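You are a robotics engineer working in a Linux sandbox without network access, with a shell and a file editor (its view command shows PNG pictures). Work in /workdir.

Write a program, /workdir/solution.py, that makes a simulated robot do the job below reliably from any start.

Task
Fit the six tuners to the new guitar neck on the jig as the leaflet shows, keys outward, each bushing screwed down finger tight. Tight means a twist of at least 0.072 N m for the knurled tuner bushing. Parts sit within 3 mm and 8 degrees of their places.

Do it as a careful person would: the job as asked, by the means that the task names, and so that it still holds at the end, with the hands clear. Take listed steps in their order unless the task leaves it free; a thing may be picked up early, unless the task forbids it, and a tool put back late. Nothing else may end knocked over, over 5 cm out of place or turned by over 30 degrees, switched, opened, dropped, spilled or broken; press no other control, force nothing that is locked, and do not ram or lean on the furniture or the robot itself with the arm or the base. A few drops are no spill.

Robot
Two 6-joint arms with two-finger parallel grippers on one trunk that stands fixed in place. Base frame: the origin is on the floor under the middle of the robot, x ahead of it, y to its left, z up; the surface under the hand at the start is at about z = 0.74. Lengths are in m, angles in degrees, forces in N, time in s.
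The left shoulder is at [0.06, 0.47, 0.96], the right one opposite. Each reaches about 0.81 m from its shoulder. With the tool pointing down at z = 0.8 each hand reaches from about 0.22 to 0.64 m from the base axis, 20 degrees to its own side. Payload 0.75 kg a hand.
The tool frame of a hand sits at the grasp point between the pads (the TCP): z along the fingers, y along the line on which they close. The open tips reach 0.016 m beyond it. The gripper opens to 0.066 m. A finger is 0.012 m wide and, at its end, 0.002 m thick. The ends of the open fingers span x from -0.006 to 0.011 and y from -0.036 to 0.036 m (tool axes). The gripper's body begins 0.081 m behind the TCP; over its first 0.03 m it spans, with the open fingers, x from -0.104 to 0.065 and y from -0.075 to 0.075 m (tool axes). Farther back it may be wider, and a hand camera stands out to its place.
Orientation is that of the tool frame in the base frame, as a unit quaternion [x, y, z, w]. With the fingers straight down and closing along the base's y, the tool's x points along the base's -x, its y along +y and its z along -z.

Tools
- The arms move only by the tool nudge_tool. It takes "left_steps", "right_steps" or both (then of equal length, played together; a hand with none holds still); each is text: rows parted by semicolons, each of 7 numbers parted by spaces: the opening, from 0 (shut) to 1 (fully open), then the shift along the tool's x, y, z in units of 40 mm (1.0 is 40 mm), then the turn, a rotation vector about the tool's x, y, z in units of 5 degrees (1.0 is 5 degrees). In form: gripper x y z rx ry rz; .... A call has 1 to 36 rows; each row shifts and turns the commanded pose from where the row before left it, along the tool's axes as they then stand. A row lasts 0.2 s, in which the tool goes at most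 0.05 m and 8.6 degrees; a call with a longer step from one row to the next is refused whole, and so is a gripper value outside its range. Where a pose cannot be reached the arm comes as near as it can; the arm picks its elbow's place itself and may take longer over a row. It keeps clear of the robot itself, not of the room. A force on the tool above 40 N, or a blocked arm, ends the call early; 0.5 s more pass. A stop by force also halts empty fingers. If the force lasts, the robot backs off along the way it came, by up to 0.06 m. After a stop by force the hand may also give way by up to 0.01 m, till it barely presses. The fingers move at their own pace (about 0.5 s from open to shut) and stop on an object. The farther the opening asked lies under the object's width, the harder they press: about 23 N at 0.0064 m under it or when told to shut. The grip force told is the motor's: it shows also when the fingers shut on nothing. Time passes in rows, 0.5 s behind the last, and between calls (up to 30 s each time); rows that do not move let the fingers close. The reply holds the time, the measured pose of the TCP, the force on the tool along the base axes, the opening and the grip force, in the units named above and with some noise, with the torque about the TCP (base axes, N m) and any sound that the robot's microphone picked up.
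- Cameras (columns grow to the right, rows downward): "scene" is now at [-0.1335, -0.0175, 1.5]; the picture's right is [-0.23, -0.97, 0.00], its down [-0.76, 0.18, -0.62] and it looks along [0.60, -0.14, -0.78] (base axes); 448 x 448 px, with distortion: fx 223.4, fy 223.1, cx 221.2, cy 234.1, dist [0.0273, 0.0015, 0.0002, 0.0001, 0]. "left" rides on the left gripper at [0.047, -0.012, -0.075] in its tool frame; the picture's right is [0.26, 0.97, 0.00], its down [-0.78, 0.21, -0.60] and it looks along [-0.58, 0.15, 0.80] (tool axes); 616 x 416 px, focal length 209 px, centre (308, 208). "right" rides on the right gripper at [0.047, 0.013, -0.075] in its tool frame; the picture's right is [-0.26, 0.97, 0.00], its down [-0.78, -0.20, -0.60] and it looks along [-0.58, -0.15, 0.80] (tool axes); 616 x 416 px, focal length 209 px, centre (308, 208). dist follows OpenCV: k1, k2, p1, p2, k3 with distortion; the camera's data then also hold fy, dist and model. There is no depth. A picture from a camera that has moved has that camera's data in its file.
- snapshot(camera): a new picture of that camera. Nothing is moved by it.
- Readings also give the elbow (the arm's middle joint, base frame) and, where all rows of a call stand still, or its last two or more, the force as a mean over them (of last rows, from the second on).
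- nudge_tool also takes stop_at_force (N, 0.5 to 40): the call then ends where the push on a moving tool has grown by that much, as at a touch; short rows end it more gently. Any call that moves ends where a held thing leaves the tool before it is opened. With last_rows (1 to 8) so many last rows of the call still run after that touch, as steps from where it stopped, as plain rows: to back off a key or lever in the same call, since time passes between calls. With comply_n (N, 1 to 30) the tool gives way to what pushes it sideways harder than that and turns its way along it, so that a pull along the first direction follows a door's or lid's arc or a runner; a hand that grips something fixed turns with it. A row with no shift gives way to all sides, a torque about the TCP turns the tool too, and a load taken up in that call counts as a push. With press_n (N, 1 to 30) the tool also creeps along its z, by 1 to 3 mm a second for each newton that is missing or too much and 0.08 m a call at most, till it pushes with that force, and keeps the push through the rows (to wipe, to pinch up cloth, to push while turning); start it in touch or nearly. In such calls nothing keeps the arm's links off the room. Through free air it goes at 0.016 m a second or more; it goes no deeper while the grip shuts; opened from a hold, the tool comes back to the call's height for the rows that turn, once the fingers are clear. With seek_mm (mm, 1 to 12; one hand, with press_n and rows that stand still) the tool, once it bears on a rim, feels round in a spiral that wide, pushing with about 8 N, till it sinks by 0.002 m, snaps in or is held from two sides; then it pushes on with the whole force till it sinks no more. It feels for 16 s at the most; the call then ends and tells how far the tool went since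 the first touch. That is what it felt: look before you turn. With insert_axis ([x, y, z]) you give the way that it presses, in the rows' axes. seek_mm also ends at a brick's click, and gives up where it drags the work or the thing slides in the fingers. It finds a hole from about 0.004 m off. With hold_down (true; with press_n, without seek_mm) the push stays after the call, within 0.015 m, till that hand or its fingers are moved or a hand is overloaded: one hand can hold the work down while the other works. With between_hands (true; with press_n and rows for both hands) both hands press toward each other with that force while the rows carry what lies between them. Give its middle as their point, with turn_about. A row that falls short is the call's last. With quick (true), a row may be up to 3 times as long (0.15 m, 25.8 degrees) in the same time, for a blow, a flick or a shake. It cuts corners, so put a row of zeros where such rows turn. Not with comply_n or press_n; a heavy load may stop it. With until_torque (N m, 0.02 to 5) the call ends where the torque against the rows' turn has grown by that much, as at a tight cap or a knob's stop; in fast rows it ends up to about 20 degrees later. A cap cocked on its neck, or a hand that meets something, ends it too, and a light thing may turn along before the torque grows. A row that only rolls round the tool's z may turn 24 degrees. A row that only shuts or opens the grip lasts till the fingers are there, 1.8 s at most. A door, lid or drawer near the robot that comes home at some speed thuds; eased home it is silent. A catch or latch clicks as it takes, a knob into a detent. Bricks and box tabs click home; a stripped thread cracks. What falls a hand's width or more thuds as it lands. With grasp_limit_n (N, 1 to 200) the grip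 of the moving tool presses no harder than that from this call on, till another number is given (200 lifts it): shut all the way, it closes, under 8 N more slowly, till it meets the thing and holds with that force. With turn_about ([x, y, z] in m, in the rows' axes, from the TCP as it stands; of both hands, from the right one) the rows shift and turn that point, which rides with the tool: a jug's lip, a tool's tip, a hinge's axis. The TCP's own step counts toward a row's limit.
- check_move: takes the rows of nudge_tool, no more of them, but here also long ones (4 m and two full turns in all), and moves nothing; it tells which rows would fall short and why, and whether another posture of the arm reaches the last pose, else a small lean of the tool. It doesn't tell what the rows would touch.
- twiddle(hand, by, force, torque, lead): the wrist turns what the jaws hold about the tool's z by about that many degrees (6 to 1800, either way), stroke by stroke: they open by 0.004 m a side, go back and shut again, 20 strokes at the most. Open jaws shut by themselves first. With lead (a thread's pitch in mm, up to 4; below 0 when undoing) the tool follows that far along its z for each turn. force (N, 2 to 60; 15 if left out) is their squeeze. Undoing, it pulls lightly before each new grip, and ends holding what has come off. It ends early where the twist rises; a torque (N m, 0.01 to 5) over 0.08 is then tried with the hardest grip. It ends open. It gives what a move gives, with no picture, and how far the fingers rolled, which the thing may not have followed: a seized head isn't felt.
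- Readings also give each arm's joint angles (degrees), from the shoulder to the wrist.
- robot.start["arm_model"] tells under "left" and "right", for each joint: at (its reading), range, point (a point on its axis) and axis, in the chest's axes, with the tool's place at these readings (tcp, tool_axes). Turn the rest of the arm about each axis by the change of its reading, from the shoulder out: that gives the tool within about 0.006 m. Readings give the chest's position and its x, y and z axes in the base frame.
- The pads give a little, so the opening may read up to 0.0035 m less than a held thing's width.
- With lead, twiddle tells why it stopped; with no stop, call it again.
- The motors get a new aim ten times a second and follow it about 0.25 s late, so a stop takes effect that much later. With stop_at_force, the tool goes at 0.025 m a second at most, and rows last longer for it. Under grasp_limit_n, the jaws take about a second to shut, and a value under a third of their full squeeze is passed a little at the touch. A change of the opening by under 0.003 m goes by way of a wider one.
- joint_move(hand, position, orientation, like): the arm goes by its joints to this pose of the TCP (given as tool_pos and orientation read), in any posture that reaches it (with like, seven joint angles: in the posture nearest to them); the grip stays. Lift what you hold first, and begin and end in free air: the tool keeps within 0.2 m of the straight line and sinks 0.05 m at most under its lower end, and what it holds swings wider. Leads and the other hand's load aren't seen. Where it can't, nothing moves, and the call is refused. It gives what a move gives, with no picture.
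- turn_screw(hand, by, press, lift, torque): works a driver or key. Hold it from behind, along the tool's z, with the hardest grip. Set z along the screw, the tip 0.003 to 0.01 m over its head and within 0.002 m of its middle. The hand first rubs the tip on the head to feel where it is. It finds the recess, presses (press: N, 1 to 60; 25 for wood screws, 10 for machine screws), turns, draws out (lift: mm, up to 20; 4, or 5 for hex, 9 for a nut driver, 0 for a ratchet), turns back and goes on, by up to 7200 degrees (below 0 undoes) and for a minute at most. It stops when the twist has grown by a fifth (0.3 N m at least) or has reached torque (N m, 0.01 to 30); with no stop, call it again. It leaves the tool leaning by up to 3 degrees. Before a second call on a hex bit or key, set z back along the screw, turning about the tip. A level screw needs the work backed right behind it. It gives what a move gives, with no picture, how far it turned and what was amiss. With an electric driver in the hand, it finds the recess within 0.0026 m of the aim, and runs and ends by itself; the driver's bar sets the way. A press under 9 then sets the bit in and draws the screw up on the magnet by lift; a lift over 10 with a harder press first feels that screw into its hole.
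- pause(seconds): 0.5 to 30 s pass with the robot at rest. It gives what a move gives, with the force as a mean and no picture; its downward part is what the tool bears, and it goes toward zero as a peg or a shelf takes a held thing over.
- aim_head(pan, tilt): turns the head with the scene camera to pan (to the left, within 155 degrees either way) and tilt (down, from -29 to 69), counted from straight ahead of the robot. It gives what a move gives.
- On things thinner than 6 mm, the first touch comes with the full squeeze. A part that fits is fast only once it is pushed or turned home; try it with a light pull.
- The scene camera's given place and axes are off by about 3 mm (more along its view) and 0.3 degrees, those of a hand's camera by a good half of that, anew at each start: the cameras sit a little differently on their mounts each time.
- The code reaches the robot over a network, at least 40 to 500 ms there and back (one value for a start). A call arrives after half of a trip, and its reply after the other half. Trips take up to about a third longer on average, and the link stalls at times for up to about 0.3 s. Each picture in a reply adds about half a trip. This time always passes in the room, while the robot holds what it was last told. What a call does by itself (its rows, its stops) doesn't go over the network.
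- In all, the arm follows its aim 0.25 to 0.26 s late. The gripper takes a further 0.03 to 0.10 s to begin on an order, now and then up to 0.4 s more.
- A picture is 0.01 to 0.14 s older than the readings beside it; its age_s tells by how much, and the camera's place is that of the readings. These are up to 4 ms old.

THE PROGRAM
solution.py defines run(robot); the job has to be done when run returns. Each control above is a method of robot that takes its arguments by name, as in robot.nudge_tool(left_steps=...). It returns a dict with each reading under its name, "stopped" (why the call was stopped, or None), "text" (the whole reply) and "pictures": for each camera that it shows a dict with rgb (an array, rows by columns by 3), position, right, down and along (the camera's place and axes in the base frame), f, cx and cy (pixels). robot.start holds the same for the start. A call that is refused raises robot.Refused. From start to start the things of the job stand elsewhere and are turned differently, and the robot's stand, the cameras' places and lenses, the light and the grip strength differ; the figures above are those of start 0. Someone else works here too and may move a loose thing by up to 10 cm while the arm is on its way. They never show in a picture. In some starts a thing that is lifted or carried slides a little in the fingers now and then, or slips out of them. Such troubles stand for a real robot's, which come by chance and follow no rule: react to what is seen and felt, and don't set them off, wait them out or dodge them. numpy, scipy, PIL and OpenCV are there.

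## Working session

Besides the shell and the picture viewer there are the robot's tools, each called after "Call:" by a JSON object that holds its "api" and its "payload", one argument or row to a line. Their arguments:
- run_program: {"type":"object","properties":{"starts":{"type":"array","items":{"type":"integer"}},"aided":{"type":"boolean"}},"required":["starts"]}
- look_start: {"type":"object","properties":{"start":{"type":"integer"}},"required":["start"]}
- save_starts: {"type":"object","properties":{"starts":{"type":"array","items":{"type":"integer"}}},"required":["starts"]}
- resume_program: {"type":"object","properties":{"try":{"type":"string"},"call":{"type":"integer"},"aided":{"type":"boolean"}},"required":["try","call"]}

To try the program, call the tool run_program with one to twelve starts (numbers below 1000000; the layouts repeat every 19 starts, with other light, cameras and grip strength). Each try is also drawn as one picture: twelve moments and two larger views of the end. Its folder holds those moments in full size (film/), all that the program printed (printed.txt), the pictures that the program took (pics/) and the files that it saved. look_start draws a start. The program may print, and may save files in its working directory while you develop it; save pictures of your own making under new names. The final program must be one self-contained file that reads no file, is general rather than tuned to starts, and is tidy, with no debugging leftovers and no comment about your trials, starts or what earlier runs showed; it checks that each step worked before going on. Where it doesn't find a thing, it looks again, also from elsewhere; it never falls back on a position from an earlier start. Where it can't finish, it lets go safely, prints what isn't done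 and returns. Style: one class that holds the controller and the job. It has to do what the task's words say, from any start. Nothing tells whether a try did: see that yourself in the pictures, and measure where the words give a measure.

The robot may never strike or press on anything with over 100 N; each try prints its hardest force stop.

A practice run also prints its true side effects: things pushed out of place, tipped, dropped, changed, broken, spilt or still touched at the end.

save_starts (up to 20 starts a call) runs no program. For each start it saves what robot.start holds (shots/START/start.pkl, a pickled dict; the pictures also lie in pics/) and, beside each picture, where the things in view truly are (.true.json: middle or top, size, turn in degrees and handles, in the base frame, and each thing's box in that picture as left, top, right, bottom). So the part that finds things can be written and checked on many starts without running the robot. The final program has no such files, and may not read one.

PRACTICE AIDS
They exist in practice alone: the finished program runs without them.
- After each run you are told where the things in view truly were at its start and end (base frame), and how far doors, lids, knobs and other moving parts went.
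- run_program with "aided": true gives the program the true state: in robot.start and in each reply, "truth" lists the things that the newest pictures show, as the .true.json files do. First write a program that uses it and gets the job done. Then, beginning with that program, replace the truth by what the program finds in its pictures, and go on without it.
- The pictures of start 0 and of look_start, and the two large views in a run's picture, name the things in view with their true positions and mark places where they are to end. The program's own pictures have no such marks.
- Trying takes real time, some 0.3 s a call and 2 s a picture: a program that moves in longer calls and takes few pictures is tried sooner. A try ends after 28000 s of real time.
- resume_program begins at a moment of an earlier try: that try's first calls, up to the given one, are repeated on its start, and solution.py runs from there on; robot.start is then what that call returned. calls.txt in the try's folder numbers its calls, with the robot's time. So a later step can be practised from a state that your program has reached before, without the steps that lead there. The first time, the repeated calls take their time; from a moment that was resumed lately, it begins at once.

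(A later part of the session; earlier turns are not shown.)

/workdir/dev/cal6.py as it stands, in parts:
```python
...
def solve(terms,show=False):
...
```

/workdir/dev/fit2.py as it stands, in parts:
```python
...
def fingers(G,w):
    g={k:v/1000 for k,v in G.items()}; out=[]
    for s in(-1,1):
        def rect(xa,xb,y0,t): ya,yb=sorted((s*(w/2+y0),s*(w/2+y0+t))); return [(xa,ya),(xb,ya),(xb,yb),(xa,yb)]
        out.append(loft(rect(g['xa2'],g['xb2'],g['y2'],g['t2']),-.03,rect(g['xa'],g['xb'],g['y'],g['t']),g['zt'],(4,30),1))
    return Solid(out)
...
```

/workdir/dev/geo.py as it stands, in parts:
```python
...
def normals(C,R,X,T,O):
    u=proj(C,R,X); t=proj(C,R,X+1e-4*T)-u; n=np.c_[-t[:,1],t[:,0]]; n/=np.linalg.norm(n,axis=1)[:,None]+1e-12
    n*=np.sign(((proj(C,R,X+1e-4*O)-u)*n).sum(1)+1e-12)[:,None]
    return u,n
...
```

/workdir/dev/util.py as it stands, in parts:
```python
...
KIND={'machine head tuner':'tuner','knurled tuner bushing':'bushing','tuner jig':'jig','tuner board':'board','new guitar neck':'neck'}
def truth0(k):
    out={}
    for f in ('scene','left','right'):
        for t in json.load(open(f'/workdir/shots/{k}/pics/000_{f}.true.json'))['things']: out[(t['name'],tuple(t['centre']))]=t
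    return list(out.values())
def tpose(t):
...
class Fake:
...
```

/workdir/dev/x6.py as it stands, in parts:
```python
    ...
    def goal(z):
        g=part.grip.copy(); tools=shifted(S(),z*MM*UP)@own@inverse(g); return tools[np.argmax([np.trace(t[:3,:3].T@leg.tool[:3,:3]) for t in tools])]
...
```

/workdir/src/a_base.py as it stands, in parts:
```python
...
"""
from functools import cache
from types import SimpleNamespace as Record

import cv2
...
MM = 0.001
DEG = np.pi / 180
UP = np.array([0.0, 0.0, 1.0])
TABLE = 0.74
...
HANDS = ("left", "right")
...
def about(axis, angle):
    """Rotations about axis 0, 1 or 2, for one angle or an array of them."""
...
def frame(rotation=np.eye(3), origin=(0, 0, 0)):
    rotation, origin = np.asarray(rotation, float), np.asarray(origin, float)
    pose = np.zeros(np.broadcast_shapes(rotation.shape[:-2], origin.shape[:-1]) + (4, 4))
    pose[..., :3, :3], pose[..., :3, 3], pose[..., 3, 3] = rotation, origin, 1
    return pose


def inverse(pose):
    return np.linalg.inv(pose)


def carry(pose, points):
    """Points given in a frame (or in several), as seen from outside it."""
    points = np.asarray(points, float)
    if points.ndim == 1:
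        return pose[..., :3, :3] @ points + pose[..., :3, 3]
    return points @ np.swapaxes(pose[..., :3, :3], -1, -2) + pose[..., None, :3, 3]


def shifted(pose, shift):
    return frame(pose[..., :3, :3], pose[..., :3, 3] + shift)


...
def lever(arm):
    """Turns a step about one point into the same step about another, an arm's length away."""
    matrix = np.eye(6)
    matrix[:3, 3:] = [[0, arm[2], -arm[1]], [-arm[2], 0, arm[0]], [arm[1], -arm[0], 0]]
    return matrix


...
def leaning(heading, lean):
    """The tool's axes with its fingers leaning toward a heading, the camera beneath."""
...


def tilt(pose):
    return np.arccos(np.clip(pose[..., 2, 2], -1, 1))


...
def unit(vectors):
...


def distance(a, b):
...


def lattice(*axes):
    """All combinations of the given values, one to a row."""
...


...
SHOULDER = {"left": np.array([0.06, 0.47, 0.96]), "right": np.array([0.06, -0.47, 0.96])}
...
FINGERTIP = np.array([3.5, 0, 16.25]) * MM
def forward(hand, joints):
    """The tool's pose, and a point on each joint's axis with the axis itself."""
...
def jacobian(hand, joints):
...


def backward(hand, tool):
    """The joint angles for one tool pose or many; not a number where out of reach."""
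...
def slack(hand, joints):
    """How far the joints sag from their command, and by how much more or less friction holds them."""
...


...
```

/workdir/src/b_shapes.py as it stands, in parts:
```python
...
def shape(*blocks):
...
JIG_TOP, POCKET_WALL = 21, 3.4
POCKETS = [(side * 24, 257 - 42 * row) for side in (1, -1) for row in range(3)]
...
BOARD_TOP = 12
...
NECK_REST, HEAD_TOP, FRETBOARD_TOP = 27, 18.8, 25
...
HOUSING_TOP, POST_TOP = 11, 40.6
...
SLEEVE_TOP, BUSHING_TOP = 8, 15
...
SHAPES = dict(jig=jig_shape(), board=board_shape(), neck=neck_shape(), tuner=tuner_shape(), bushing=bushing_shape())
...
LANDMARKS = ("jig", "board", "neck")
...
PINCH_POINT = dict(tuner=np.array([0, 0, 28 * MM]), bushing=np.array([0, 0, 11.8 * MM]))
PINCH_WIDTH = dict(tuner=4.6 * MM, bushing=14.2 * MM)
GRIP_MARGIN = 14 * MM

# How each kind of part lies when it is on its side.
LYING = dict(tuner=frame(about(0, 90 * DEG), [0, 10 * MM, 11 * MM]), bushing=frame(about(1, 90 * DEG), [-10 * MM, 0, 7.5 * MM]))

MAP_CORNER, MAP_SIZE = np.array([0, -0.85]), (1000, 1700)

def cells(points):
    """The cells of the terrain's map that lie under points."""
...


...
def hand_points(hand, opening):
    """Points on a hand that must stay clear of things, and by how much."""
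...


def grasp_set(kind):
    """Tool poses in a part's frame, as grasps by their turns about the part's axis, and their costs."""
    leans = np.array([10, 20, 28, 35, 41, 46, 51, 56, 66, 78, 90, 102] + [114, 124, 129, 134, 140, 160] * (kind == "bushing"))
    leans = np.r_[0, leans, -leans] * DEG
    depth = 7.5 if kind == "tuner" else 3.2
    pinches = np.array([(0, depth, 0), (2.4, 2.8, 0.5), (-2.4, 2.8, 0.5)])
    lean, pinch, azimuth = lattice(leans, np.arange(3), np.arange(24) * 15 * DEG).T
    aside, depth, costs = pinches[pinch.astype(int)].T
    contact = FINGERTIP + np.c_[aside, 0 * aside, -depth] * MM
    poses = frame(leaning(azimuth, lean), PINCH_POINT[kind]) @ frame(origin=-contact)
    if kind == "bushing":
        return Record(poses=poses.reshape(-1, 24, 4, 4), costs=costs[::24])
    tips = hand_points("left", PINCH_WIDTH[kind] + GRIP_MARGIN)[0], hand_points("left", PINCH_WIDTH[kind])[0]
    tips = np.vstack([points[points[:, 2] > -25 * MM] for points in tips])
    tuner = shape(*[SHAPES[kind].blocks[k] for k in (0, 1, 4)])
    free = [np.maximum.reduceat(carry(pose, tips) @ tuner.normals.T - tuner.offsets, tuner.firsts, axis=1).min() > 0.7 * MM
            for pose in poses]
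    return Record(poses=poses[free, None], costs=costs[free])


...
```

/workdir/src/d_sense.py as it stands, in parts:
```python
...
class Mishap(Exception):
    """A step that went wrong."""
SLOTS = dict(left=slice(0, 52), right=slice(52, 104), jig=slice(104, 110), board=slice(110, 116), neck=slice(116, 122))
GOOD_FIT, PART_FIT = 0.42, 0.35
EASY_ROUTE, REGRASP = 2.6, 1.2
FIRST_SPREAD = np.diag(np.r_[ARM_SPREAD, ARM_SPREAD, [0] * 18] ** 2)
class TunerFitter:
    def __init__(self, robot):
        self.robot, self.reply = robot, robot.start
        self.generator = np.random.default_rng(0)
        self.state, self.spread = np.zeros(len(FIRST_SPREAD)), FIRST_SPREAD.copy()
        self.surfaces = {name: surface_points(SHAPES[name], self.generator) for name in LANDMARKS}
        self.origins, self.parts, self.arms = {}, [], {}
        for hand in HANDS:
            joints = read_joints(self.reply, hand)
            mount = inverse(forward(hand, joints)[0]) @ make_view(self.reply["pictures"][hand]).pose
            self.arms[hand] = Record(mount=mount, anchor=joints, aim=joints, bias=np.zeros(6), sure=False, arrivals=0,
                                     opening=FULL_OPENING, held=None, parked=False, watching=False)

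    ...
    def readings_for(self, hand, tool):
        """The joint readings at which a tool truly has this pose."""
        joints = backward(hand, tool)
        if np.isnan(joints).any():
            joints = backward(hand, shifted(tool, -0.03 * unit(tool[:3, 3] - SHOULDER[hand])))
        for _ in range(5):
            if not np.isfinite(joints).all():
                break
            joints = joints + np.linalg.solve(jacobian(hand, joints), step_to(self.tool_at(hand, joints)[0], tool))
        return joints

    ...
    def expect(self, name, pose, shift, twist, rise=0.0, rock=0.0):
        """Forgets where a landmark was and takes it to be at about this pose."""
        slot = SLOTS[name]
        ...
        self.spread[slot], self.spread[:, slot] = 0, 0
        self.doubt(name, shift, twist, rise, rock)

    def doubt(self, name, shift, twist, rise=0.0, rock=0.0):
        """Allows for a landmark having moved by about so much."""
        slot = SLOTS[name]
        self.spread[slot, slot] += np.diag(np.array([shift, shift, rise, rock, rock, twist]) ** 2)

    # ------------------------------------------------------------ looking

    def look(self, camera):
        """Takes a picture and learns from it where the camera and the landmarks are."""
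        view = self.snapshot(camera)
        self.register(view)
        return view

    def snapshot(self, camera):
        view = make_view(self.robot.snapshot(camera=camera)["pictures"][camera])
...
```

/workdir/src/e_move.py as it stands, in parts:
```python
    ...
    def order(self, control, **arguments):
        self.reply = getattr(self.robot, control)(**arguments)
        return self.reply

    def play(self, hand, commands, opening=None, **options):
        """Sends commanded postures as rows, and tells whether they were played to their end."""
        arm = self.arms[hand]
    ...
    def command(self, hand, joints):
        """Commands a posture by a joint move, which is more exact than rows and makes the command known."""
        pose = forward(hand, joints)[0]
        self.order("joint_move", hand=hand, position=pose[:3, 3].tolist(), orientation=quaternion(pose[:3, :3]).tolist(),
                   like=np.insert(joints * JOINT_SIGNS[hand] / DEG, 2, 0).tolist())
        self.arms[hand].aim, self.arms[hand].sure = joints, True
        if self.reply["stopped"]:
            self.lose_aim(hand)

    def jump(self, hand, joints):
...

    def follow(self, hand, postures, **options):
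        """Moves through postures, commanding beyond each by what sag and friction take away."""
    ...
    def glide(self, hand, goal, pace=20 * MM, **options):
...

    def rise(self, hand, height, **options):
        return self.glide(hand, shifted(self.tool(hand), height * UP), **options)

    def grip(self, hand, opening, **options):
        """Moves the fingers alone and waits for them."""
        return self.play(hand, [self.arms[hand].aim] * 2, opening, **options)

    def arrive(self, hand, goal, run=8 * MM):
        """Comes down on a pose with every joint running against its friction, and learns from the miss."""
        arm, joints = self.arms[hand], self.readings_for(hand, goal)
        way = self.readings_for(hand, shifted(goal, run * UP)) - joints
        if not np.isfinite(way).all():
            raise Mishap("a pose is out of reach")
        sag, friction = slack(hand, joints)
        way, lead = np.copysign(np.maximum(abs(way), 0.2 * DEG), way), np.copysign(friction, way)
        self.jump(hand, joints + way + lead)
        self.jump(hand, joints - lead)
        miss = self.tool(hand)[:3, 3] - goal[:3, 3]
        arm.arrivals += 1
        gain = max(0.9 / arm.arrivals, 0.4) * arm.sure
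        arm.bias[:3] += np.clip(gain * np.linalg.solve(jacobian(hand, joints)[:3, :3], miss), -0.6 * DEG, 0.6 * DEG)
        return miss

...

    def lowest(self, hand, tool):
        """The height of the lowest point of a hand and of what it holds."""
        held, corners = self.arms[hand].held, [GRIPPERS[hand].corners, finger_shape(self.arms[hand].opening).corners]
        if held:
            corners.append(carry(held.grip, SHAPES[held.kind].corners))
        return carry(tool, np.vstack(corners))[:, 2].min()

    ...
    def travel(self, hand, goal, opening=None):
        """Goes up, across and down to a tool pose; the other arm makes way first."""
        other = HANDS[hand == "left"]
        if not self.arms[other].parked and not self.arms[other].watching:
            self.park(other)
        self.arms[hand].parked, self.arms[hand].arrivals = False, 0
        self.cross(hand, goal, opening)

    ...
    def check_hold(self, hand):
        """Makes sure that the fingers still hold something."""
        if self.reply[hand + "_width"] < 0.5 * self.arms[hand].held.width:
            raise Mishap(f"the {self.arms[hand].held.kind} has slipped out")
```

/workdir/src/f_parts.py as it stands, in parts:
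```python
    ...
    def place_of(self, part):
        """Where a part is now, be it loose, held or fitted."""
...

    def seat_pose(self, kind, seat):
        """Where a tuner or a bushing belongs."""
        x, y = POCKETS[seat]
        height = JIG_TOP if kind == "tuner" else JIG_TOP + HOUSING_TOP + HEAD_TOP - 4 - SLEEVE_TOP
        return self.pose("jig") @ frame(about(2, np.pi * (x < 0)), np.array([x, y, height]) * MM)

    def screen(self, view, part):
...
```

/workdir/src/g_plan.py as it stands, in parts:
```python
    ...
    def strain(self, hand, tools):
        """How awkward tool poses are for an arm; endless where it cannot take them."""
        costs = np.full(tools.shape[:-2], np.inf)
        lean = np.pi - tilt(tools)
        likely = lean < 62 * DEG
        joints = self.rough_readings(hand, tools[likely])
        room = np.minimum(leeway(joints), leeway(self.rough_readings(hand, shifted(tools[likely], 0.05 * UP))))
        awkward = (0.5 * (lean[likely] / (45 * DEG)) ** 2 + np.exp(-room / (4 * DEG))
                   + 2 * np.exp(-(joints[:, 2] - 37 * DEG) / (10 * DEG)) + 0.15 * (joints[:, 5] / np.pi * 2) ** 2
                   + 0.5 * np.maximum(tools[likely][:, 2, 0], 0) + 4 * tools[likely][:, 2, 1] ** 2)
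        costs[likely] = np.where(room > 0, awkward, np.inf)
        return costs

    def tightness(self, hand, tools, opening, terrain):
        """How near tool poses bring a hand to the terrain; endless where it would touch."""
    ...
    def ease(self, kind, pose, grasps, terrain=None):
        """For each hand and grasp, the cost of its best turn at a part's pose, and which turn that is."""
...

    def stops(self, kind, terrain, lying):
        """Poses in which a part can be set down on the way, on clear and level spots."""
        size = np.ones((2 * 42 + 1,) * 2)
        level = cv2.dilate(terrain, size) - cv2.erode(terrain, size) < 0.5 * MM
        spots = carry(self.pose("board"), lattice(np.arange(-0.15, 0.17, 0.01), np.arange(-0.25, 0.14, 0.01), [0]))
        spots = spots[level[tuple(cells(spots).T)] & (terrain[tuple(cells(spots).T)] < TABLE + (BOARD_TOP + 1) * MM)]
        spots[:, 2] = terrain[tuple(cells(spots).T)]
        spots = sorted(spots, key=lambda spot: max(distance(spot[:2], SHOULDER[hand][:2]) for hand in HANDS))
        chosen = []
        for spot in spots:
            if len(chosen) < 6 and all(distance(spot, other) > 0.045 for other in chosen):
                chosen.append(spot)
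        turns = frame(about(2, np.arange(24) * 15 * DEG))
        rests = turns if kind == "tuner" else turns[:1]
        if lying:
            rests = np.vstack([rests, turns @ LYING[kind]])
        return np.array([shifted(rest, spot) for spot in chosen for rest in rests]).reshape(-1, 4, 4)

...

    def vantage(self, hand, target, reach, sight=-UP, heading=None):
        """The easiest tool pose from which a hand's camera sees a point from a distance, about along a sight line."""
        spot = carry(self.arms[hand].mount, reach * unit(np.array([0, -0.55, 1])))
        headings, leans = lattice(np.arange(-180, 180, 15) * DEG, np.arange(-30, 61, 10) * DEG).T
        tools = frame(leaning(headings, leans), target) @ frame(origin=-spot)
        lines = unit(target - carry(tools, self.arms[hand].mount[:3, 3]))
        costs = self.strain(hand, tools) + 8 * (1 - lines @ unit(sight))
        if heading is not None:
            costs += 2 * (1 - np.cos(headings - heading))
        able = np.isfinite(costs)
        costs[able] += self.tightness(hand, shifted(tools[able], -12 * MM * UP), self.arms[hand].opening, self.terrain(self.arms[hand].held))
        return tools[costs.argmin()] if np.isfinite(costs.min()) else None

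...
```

Call:
{"api": "resume_program", "payload": {
  "try": "015_start7",
  "call": 405,
  "aided": true
}}

```text
start 7: the program ran to its end; ended at 875 s after 112 calls; force stops 0; side effects: none; picture: runs/017_start7/film.png
truly, at the start (base frame, m): machine head tuner middle [0.267, 0.084, 0.76], turned 22.0 degrees; machine head tuner middle [0.589, 0.028, 0.76], turned -69.0 degrees; machine head tuner middle [0.485, 0.063, 0.772], turned -133.0 degrees; machine head tuner middle [0.504, 0.266, 0.76], turned 75.0 degrees; machine head tuner middle [0.565, 0.237, 0.76], turned 92.0 degrees; machine head tuner middle [0.278, 0.258, 0.76], turned 3.0 degrees; new guitar neck middle [0.34, -0.323, 0.781], turned -93.0 degrees; knurled tuner bushing middle [0.539, 0.072, 0.76], turned -8.0 degrees; knurled tuner bushing middle [0.319, 0.029, 0.76], turned -15.0 degrees; knurled tuner bushing middle [0.416, 0.047, 0.76], turned 56.0 degrees; knurled tuner bushing middle [0.317, 0.239, 0.747], turned -51.0 degrees; knurled tuner bushing middle [0.28, 0.194, 0.748], turned 53.0 degrees; knurled tuner bushing middle [0.407, 0.236, 0.747], turned 47.0 degrees; tuner board middle [0.425, 0.115, 0.749], turned -90.0 degrees; neck board middle [0.339, -0.346, 0.756], turned -93.0 degrees; tuner jig middle [0.495, -0.325, 0.759], turned -90.0 degrees
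truly, at the end (base frame, m): machine head tuner middle [0.531, -0.152, 0.781], turned -90.0 degrees; machine head tuner middle [0.455, -0.069, 0.781], turned 90.0 degrees; machine head tuner middle [0.455, -0.111, 0.781], turned 90.0 degrees; machine head tuner middle [0.456, -0.152, 0.781], turned 86.0 degrees; new guitar neck middle [0.495, -0.338, 0.781], turned -89.0 degrees; knurled tuner bushing middle [0.469, -0.153, 0.786], turned -153.0 degrees; knurled tuner bushing middle [0.317, 0.239, 0.747], turned -51.0 degrees; knurled tuner bushing middle [0.28, 0.194, 0.748], turned 53.0 degrees; knurled tuner bushing middle [0.407, 0.236, 0.747], turned 47.0 degrees; tuner jig middle [0.494, -0.326, 0.759], turned -90.0 degrees; neck board middle [0.339, -0.346, 0.756], turned -93.0 degrees; tuner leaflet middle [0.733, -0.257, 0.873], turned -105.0 degrees; tuner board middle [0.425, 0.115, 0.749], turned -90.0 degrees; red mini plug middle [0.674, 0.112, 0.745], turned 90.0 degrees; red mini plug middle [0.674, 0.148, 0.745], turned 90.0 degrees; red harness lead middle [0.749, 0.13, 0.742]
```

```bash
cd /workdir; grep -E "TRY|!|Trace" runs/016_start7/log.txt | cut -c13-200 | sed 's/  */ /g';  cut -c1-330 runs/017_start7/log.txt | sed 's/  */ /g' | grep -v -E " look | grip "
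```

```text
 TRY [ 1. -0.3] [ 1.58 -0.34 26.78] [ 0.4 -0. 23.96] [ 1.58 0.23 16.98] [ 1.37 0.12 16.6 ]
 TRY [-0.41 0.44] [-0.71 0.84 26.75] [-1.07 0.94 24.28] [ 0.55 2.27 23.75] [ 0.96 2.69 23.55]
 TRY [ 0.54 -1.89] [ 0.53 -1.34 27.7 ] [-0.3 -1.26 24.24] [ 0.95 -0.31 18.1 ] [ 0.81 -0.25 17.55]
 TRY [0.77 0.18] [ 1.4 0.33 27.22] [ 0.65 0.32 23.35] [ 1.31 0.42 17.06] [ 1.26 0.46 16.51]
 TRY [-0.68 -0.49] [-0.91 -0.25 26.91] [-1.21 0.05 23.96] [ 0.42 1.21 23.64] [ 0.88 0.02 17.74]
 TRY [ 1.75 -1.16] [ 2.19 -1.19 27. ] [ 2.01 -0.98 24.48] [ 1.15 -0.02 17.07] [ 1.02 -0.05 16.36]
 TRY [0.24 0.28] [ 0.45 0.75 27.01] [-0.23 0.72 23.94] [ 0.47 -0.25 17.31] [ 0.41 -0.32 16.82]
 TRY [-0.11 -1.28] [-0.32 -1.3 27.03] [-0.67 -0.99 23.9 ] [-0.08 -0.5 18.53] [-0.24 -0.55 17.16]
 TRY [1.9 0.25] [ 1.81 0.07 26.75] [ 1.28 0.65 23.74] [ 1.45 0.44 16.77] [ 1.3 0.29 16.4 ]
 TRY [-0.15 -0.07] [ 0.1 0.53 26.94] [-0.66 0.29 23.61] [-0.02 -0.27 17.54] [-0.13 -0.57 16.92]
 TRY [ 0.87 -1.3 ] [ 0.6 -1.85 27.41] [ 0.7 -1.5 24.58] [ 0.35 -0.8 16.73] [ 0.24 -0.83 16.36]
 TRY [0.88 1.23] [ 1.4 0.93 27.34] [-0.06 0.88 23.85] [ 1.37 0.73 18.22] [ 1.13 0.6 16.97]
 TRY [-0.12 -0.6 ] [-0.26 -0.19 27.12] [-0.7 0.19 23.72] [ 0.13 -0.17 17.45] [ 0.1 -0.1 16.88]
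 TRY [ 1.47 -0.54] [ 1.23 -0.38 26.76] [ 0.61 -0.3 23.74] [ 0.45 -0.16 16.56] [ 0.39 -0.23 16.07]
 TRY [-0.52 1.01] [-0.4 0.96 27.33] [-0.9 0.74 23.86] [ 0.66 1.73 23.01] [ 0.51 0.02 16.72]
 TRY [ 0.32 -0.9 ] [ 0. -0.93 26.89] [-0.13 -0.8 23.48] [ 0.41 -0.34 17.77] [ 0.16 -0.5 16.93]
 TRY [1.24 0.41] [ 1.3 0.98 27.07] [ 1.08 1.1 23.7 ] [ 1.8 0.63 20.14] [ 1.47 0.3 16.75]
 TRY [-1.2 -0.23] [-0.85 -0.69 26.47] [-0.73 -0.04 24.26] [ 0.43 -0.17 18.53] [ 0.23 -0.27 17.7 ]
 TRY [ 0.83 -0.72] [ 1.39 -0.62 27.18] [ 0.29 -0.98 23.7 ] [ 1.01 -0.2 17.47] [ 1.05 -0.06 16.96]
 TRY [0.35 0.8 ] [ 0.18 1.04 28.04] [ 0.18 1.22 24.65] [ 1.21 0.37 17.85] [ 0.96 0.41 17.14]
 TRY [-0.62 -1.53] [-0.53 -1.69 27.7 ] [-1.32 -1.85 24.2 ] [ 0.59 -0.65 24.1 ] [ 0.62 -0. 18.55]
 TRY [ 0.99 -0.22] [ 0.71 -0.29 27.06] [ 0.3 -0.23 23.3 ] [ 1.18 0.15 16.94] [ 0.85 0.12 15.77]
 TRY [-0.5 0.33] [-0.38 0.02 27.07] [-0.79 0.46 24.06] [ 0.77 0.26 17.66] [ 0.75 0.24 17.39]
 TRY [ 0.75 -1.86] [ 1.38 -1.92 27.17] [ 0.34 -1.47 24.13] [ 1. -0.25 17.89] [ 0.74 -0.36 17.37]
 TRY [0.7 0.22] [ 0.72 0.35 27.51] [ 0.04 0.41 23.65] [ 1.47 0.69 17.74] [ 1.28 0.6 16.79]
 TRY [-0.65 -0.64] [-0.81 -0.35 26.94] [-1.11 -0.01 24.42] [ 0.44 0.71 24.02] [ 0.91 0.33 18.4 ]
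 329 696.1 STROKE 15 0.0145 12.4 0.069 -0.099 -0.050 -0.029 -0.009 -0.008 -0.008 ([0.47, -0.152, 0.786], -138.0, 0, [0.779, 0.794]) [0.456, -0.151, 0.781] 87.0 0
 340 717.0 STROKE 20 0.0143 17.8 0.089 -0.187 -0.067 -0.138 -0.098 -0.068 -0.098 ([0.47, -0.152, 0.786], -139.0, 0, [0.779, 0.794]) [0.456, -0.151, 0.781] 86.0 0
 351 736.4 STROKE 20 0.0141 19.8 -0.030 -0.179 -0.108 -0.137 -0.117 -0.127 -0.088 ([0.47, -0.152, 0.786], -140.0, 0, [0.779, 0.794]) [0.456, -0.151, 0.781] 86.0 0
 362 755.6 STROKE 26 0.0141 25.4 0.069 -0.159 -0.138 -0.205 -0.156 -0.196 -0.116 ([0.47, -0.152, 0.786], -141.0, 0, [0.779, 0.794]) [0.457, -0.151, 0.781] 86.0 0
 373 775.9 STROKE 26 0.0139 25.6 0.109 -0.179 -0.124 -0.079 -0.039 -0.050 -0.080 ([0.469, -0.153, 0.786], -144.0, 0, [0.779, 0.794]) [0.455, -0.152, 0.781] 87.0 0
 384 796.1 STROKE 32 0.014 32.5 0.049 -0.228 -0.189 -0.060 -0.069 -0.080 -0.060 ([0.468, -0.153, 0.786], -148.0, 0, [0.779, 0.794]) [0.454, -0.152, 0.781] 87.0 0
 395 816.0 STROKE 32 0.0139 32.8 0.079 -0.201 -0.258 -0.090 -0.120 -0.040 -0.040 ([0.468, -0.153, 0.786], -149.0, 0, [0.779, 0.794]) [0.455, -0.152, 0.781] 87.0 0
 406 835.6 STROKE 200 0.014 32.8 0.099 -0.150 -0.239 -0.121 -0.141 -0.112 -0.082 ([0.468, -0.153, 0.786], -150.0, 0, [0.779, 0.794]) [0.455, -0.152, 0.781] 87.0 0
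 417 854.8 STROKE 200 0.0139 32.5 0.050 -0.261 -0.308 -0.268 -0.188 -0.178 -0.198 ([0.469, -0.153, 0.786], -152.0, 0, [0.779, 0.794]) [0.456, -0.152, 0.781] 86.0 0
 428 874.7 STROKE 200 0.014 33.0 0.088 -0.168 -0.229 -0.100 -0.100 -0.041 -0.061 ([0.469, -0.153, 0.786], -153.0, 0, [0.779, 0.794]) [0.456, -0.152, 0.781] 86.0 0
```

```bash
cd /workdir
python - <<'E'
p='src/e_move.py'; s=open(p).read()
a=s.index('    def rise('); b=s.index('    def grip(')
s=s[:a]+'''    def rise(self, hand, height):
        tool = self.tool(hand)
        return self.glide(hand, shifted(tool, height * upward(tool)))

'''+s[b:]
a=s.index('    def arrive('); b=s.index('    def lowest(')
s=s[:a]+'''    def arrive(self, hand, goal, via=None, **options):
        """Comes down on a pose with every joint running against its friction, and learns from the miss."""
        arm, joints = self.arms[hand], self.readings_for(hand, goal)
        way = self.readings_for(hand, shifted(goal, 7 * MM * upward(goal))) - joints
        sag, friction = slack(hand, joints)
        way, lead = np.copysign(np.maximum(abs(way), 0.2 * DEG), way), np.copysign(friction, way)
        if via is None:
            self.jump(hand, joints + way + lead)
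        else:
            self.follow(hand, via + [joints + way], **options)
        self.jump(hand, joints - lead)
        miss = self.tool(hand)[:3, 3] - goal[:3, 3]
        arm.arrivals += 1
        gain = max(0.9 / arm.arrivals, 0.4) * arm.sure
        arm.bias[:3] += np.clip(gain * np.linalg.solve(jacobian(hand, joints)[:3, :3], miss), -0.6 * DEG, 0.6 * DEG)
        arm.bias = np.clip(arm.bias, -1.5 * DEG, 1.5 * DEG)
        return miss

    def settle(self, hand, goal, tolerance):
        """Arrives at a pose again and again, till it is met closely enough."""
        for attempt in range(5):
            if np.linalg.norm(self.arrive(hand, goal) * (1, 1, 0.4)) < tolerance * (1 + attempt / 4):
                break

    def sink(self, hand, depth):
        """Lowers the command from where the tool is, so that it presses lightly on what it meets."""
        tool = self.tool(hand)
        lower = self.readings_for(hand, shifted(tool, -depth * upward(tool)))
        self.command(hand, self.arms[hand].aim + lower - self.joints(hand))

'''+s[b:]
s=s.replace('''        pose = forward(hand, joints)[0]
        self.order("joint_move"''','''        if not np.isfinite(joints).all():
            raise Mishap("a pose is out of reach")
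        pose = forward(hand, joints)[0]
        self.order("joint_move"''')
s=s.replace('''        self.reply = getattr(self.robot, control)(**arguments)
        return self.reply''','''        try:
            self.reply = getattr(self.robot, control)(**arguments)
        except self.robot.Refused as refusal:
            raise Mishap(f"the robot refused a move: {refusal}") from refusal
        return self.reply''')
s=s.replace('''        self.arms[hand].parked, self.arms[hand].arrivals = False, 0
        self.cross''','''        self.arms[hand].parked, self.arms[hand].watching, self.arms[hand].arrivals = False, False, 0
        self.cross''')
s=s.replace("< 0.5 * self.arms[hand].held.width","< 0.4 * PINCH_WIDTH[self.arms[hand].held.kind]")
open(p,'w').write(s)

p='src/a_base.py'; s=open(p).read()
s=s.replace('''def tilt(pose):''','''def upward(tool):
    """The steepest way up that keeps a thing midway between the fingers."""
    return unit(UP - tool[:3, 1] * tool[2, 1])


def tilt(pose):''')
open(p,'w').write(s)

p='src/b_shapes.py'; s=open(p).read()
s=s.replace("PINCH_WIDTH = dict(tuner=4.6 * MM, bushing=14.2 * MM)","PINCH_WIDTH = dict(tuner=4.8 * MM, bushing=14.2 * MM, neck=44.5 * MM)")
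a=s.index('# How each kind of part lies'); b=s.index('MAP_CORNER, MAP_SIZE')
s=s[:a]+'''# Points on the pads that can take a part, as far aside of and behind the fingertip, with their costs.
PAD_POINTS = dict(tuner=[(0, 7.5, 0), (2.4, 2.8, 0.6), (-2.4, 2.8, 0.6)],
                  bushing=[(0, 3.6, 0), (2.4, 2.8, 0.3), (-2.4, 2.8, 0.3), (3.8, 1.5, 1.2), (-3.8, 1.5, 1.2)])
NECK_BALANCE = np.array([0, -290, 15]) * MM

# How high each kind of part sits over the jig's plate, and how far the bushing's thread takes it down.
SEAT_HEIGHT = dict(tuner=0, bushing=18)
THREAD_LENGTH, THREAD_TURN = 3 * MM, 1110 * DEG

'''+s[b:]
a=s.index('def grasp_set(')
s=s[:a]+'''def pinch(kind, heading, lean, aside, depth):
    """Tool poses in a part's frame that lay a point of the pads on its pinch point."""
    pad_point = FINGERTIP + np.stack([aside, 0 * aside, -depth], -1) * MM
    return frame(leaning(heading, lean), PINCH_POINT[kind]) @ frame(origin=-pad_point)


def grasp_set(kind):
    """Tool poses in a part's frame, as grasps by their turns about the part's axis, and their costs."""
    leans = np.array([10, 20, 28, 35, 41, 46, 51, 56, 66, 78, 90, 102, 114, 124, 129, 134, 140, 160])
    lean, index, heading = lattice(np.r_[0, leans, -leans] * DEG, np.arange(len(PAD_POINTS[kind])), np.arange(24) * 15 * DEG).T
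    aside, depth, costs = np.array(PAD_POINTS[kind])[index.astype(int)].T
    poses = pinch(kind, heading, lean, aside, depth)
    if kind == "bushing":
        return Record(poses=poses.reshape(-1, 24, 4, 4), costs=costs[::24])
    tips = hand_points("left", PINCH_WIDTH[kind] + GRIP_MARGIN)[0], hand_points("left", PINCH_WIDTH[kind])[0]
    tips = np.vstack([points[points[:, 2] > -25 * MM] for points in tips])
    tuner = shape(*[SHAPES[kind].blocks[k] for k in (0, 1, 4)])
    free = [np.maximum.reduceat(carry(pose, tips) @ tuner.normals.T - tuner.offsets, tuner.firsts, axis=1).min() > 0.7 * MM
            for pose in poses]
    return Record(poses=poses[free, None], costs=costs[free])


def grounded(kind, poses):
    """Poses of a part, moved so that its lowest point and its middle lie over the origin."""
    corners = carry(poses, SHAPES[kind].corners)
    return shifted(poses, -np.concatenate([corners.mean(-2)[..., :2], corners.min(-2)[..., 2:]], -1))


GRASPS = {kind: grasp_set(kind) for kind in PINCH_POINT}
'''
open(p,'w').write(s)

p='src/g_plan.py'; s=open(p).read()
a=s.index('    def stops('); b=s.index('    def vantage(')
s=s[:a]+'''    def clear_spots(self, terrain):
        """Level places on and round the board with nothing near them, those in easy reach first."""
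        size = np.ones((2 * 40 + 1,) * 2)
        level = cv2.dilate(terrain, size) - cv2.erode(terrain, size) < 0.5 * MM
        spots = carry(self.pose("board"), lattice(np.arange(-0.15, 0.17, 0.01), np.arange(-0.25, 0.2, 0.01), [0]))
        spots[:, 2] = terrain[tuple(cells(spots).T)]
        spots = spots[level[tuple(cells(spots).T)] & (spots[:, 2] < TABLE + (BOARD_TOP + 1) * MM)]
        chosen = []
        for score in (lambda spot: max(distance(spot[:2], SHOULDER[hand][:2]) for hand in HANDS),
                      lambda spot: abs(distance(spot[:2], SHOULDER["left"][:2]) - 0.43)):
            apart = (spot for spot in sorted(spots, key=score) if all(distance(spot, other) > 0.05 for other in chosen))
            for spot in islice(apart, 3):
                chosen.append(spot)
        return chosen

    def stops(self, part, terrain):
        """Where a part can be left on the way: for each stop its pose at rest, then others from which it drops into that."""
        rests, now = [np.eye(3)], self.place_of(part) if part.pose is None else part.pose
        if tilt(now) > 60 * DEG:
            rests += [now[:3, :3]] + [about(1, 90 * DEG)] * (part.kind == "bushing")
        stops = []
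        for rest in rests:
            slants = [np.eye(3)]
            if tilt(now) > 60 * DEG and part.kind == "tuner" and rest[2, 2] == 1:
                slants += [about(axis, angle * DEG) for axis in (0, 1) for angle in (-20, 20)]
            if part.kind == "bushing" and abs(rest[2, 2]) < 0.01:
                slants += [about(1, angle * DEG) for angle in (-15, 15)]
            turns = np.arange(1 if part.kind == "bushing" and abs(rest[2, 2]) > 0.9 else 24) * 15 * DEG
            poses = grounded(part.kind, frame(about(2, turns)[:, None] @ rest @ np.array(slants)))
            stops += [stop for spot in self.clear_spots(terrain) for stop in shifted(poses, spot)]
        return stops

    def route(self, part, goal, holder=None, direct=False):
        """The first leg of the easiest way to bring a part to its goal: hand, grasp, and where to set it down."""
        kind, terrain = part.kind, self.terrain(part)
        grasps, extra = GRASPS[kind].poses, GRASPS[kind].costs
        if holder:
            own = frame(about(2, np.arange(grasps.shape[1]) * 15 * DEG)) @ inverse(part.grip)
            grasps, extra = np.vstack([grasps, own[None]]), np.r_[extra, -REGRASP / 2]
            first, turns = np.full((2, len(grasps)), np.inf), np.zeros((2, len(grasps)), int)
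            first[HANDS.index(holder), -1], terrain = 0, terrain - 1.5 * MM
        else:
            first, turns = self.ease(kind, part.pose, grasps, terrain)

        def tables(stop, terrain=None):
            costs = np.array([self.ease(kind, pose, grasps, terrain)[0].ravel() for pose in stop])
            return np.minimum(costs[0], costs.min(0) + SLANT), costs[0]

        stops, checked, extra, first = [goal[None]], {0}, np.tile(extra, 2), first.ravel()
        both = [tables(stops[0], terrain)]
        if (first + both[0][0] + extra).min() > EASY_ROUTE and not direct:
            stops += self.stops(part, terrain)
            both += [tables(stop) for stop in stops[1:]]
        put, take = np.swapaxes(both, 0, 1)
        while True:
            remaining = np.r_[0, np.full(len(stops) - 1, np.inf)]
            for _ in range(4):
                onward = (put + remaining[:, None]).min(0) + extra
                remaining[1:] = (take[1:] + onward).min(1) + REGRASP
            if not np.isfinite((first + onward).min()):
                return None
            lead = np.argmin(first + onward)
            way = [np.argmin(put[:, lead] + remaining)]
            while way[-1] and len(way) < 5:
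                way.append(np.argmin(put[:, np.argmin(take[way[-1]] + onward)] + remaining))
            if checked.issuperset(way):
                break
            for stop in set(way) - checked:
                put[stop], take[stop] = tables(stops[stop], terrain)
                checked.add(stop)
        (side, index), stop = divmod(lead, len(grasps)), stops[way[0]]
        costs, there = np.array([self.ease(kind, pose, grasps[index:index + 1], terrain) for pose in stop])[:, :, side, 0].T
        slant = np.argmin(costs + SLANT * (np.arange(len(stop)) > 0))
        return Record(hand=HANDS[side], grasp=grasps[index, turns[side, index]], legs=len(way), rest=stop[0],
                      tool=stop[slant] @ grasps[index, int(there[slant])], cost=(first + onward).min())

    def stroke_arc(self, part):
        """The hand and the tool poses, in a bushing's seat, of the easiest clockwise stroke on it."""
        terrain, seat, choices = self.terrain(part), self.seat_pose("bushing", part.seat), []
        headings = np.arange(0, -540, -ARC_STEP / DEG) * DEG
        for lean in np.array([0, 12, 22, 30, 37, 43, 48, 53, -12, -22, -30, -37]) * DEG:
            aside = np.full(len(headings), np.clip(lean / (8 * DEG), -3.8, 3.8))
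            depth = (2.4 - (5 - abs(aside)) * abs(np.sin(lean))) / np.cos(lean)
            arc = pinch("bushing", headings, lean, aside, depth)
            for hand in HANDS:
                costs = self.strain(hand, seat @ arc)
                able = np.isfinite(costs)
                costs[able] += self.tightness(hand, seat @ arc[able], PINCH_WIDTH["bushing"] + GRIP_MARGIN, terrain)
                for steps in (30, 24, 18, 14, 11, 8, 6, 4, 3, 2):
                    worst = np.lib.stride_tricks.sliding_window_view(costs, steps + 1).max(1)
                    choices.append((worst.min() + 14 / steps, hand, arc[worst.argmin():][:steps + 1]))
        cost, hand, arc = min(choices, key=lambda choice: choice[0])
        if not np.isfinite(cost):
            raise Mishap("there is no room to turn a bushing")
        return hand, arc

'''+s[b:]
s=s.replace("costs[likely] = np.where(room > 0, awkward, np.inf)","costs[likely] = np.where((room > 0) & (abs(tools[likely][:, 2, 1]) < 0.45), awkward, np.inf)")
open(p,'w').write(s)

p='src/a_base.py'; s=open(p).read()
s=s.replace("from functools import cache\n","from functools import cache\nfrom itertools import islice\n")
open(p,'w').write(s)
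p='src/c_vision.py'; s=open(p).read()
s=s.replace("EASY_ROUTE, REGRASP = 2.6, 1.2","EASY_ROUTE, REGRASP, SLANT = 3.0, 1.5, 0.7\nARC_STEP, SQUEEZE = 5 * DEG, 21")
s=s.replace("GOOD_FIT, PART_FIT = 0.42, 0.35","GOOD_FIT, PART_FIT = 0.42, 0.5")
s=s.replace("self.origins, self.parts, self.arms = {}, [], {}","self.origins, self.parts, self.arms, self.neck_laid = {}, [], {}, False")
open(p,'w').write(s)
p='src/d_sense.py'; s=open(p).read()
s=s.replace("self.origins, self.parts, self.arms = {}, [], {}","self.origins, self.parts, self.arms, self.neck_laid = {}, [], {}, False")
s=s.replace('''    # ------------------------------------------------------------ looking
''','''    def jostle(self, shift):
        """Allows for the jig having been pushed a little, with all that lies on it."""
        pivot, steps = carry(self.pose("jig"), [0, 0.2, 0]), np.zeros((len(self.state), 6))
        for name in ("jig", "neck")[:1 + self.neck_laid]:
            steps[SLOTS[name]] = lever(self.pose(name)[:3, 3] - pivot)
        self.spread += steps @ np.diag([shift, shift, 0, 0, 0, shift / 0.35]) ** 2 @ steps.T

    # ------------------------------------------------------------ looking
''')
open(p,'w').write(s)
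p='src/f_parts.py'; s=open(p).read()
s=s.replace('''        height = JIG_TOP if kind == "tuner" else JIG_TOP + HOUSING_TOP + HEAD_TOP - 4 - SLEEVE_TOP
        return self.pose("jig") @ frame(about(2, np.pi * (x < 0)), np.array([x, y, height]) * MM)
''','''        return self.pose("jig") @ frame(about(2, np.pi * (x < 0)), np.array([x, y, JIG_TOP + SEAT_HEIGHT[kind]]) * MM)

    def neck_seat(self):
        return self.pose("jig") @ frame(origin=np.array([0, POCKETS[0][1], NECK_REST]) * MM)
''')
open(p,'w').write(s)
E
grep -n "class TunerFitter" src/*; cat > dev/t3.py <<'E'
from util import *
import sys
def world(k):
    S=pickle.load(open(f'/workdir/shots/{k}/start.pkl','rb')); f=TunerFitter(Fake(S)); T=truth0(k)
    for t in T:
        n=KIND.get(t['name'])
        if n in LANDMARKS: f.expect(n,tpose(t),0,0)
        elif n:
            P=tpose(t)
            if t['tilt']>60:
                R=about(2,np.random.rand()*6.28)@about(0 if n=='tuner' and t['tilt']<100 else 1,t['tilt']*DEG*(-1 if n=='tuner' else 1))
                P=shifted(grounded(n,frame(R)),np.r_[t['centre'][:2],t['foot_top_z'][0]])
            f.parts.append(Record(kind=n,pose=P,seat=None,tilt=t['tilt']))
    f.stand=f.pose('neck'); return f
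if __name__=='__main__':
  for k in map(int,sys.argv[1:]):
    f=world(k); print('layout',k,f.pose('jig')[:2,3])
    for kind in ('tuner','bushing'):
        ps=[p for p in f.parts if p.kind==kind]; seats=sorted(range(6),key=lambda s:-min(distance(f.seat_pose(kind,s)[:2,3],SHOULDER[h][:2]) for h in HANDS))
        for p,s in zip(ps,seats):
            t=time.time(); l=f.route(p,shifted(f.seat_pose(kind,s),(kind=='bushing')*6*MM*UP)); t=time.time()-t; p.seat=s; arc=''
            if kind=='bushing': h,a=f.stroke_arc(p); arc='arc %s %d lean %.0f elbow %.0f'%(h[0],len(a)*5-5,180-tilt(a[0])/DEG,np.min(backward(h,f.seat_pose(kind,s)@a)[:,2])/DEG)
            print('  ',kind[0],p.tilt,s,l and '%s n%d c%.1f'%(l.hand[0],l.legs,l.cost),'%.1fs'%t,arc)
        f.expect('neck',f.neck_seat(),0,0)
E
python tools/build.py; cd dev; python t3.py 14 16 9 13
```

```text
src/d_sense.py:15:class TunerFitter:
1441 lines
layout 14 [ 0.595 -0.175]Traceback (most recent call last):
  File "/workdir/dev/t3.py", line 21, in <module>
    t=time.time(); l=f.route(p,shifted(f.seat_pose(kind,s),(kind=='bushing')*6*MM*UP)); t=time.time()-t; p.seat=s; arc=''
                     ~~~~~~~^^^^^^^^^^^^^^^^^^^^^^^^^^^^^^^^^^^^^^^^^^^^^^^^^^^^^^^^^^
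  File "/workdir/dev/sol.py", line 1320, in route
    both = [tables(stops[0], terrain)]
            ~~~~~~^^^^^^^^^^^^^^^^^^^
  File "/workdir/dev/sol.py", line 1317, in tables
    return np.minimum(costs[0], costs.min(0) + SLANT), costs[0]
                                               ^^^^^
NameError: name 'SLANT' is not defined
```

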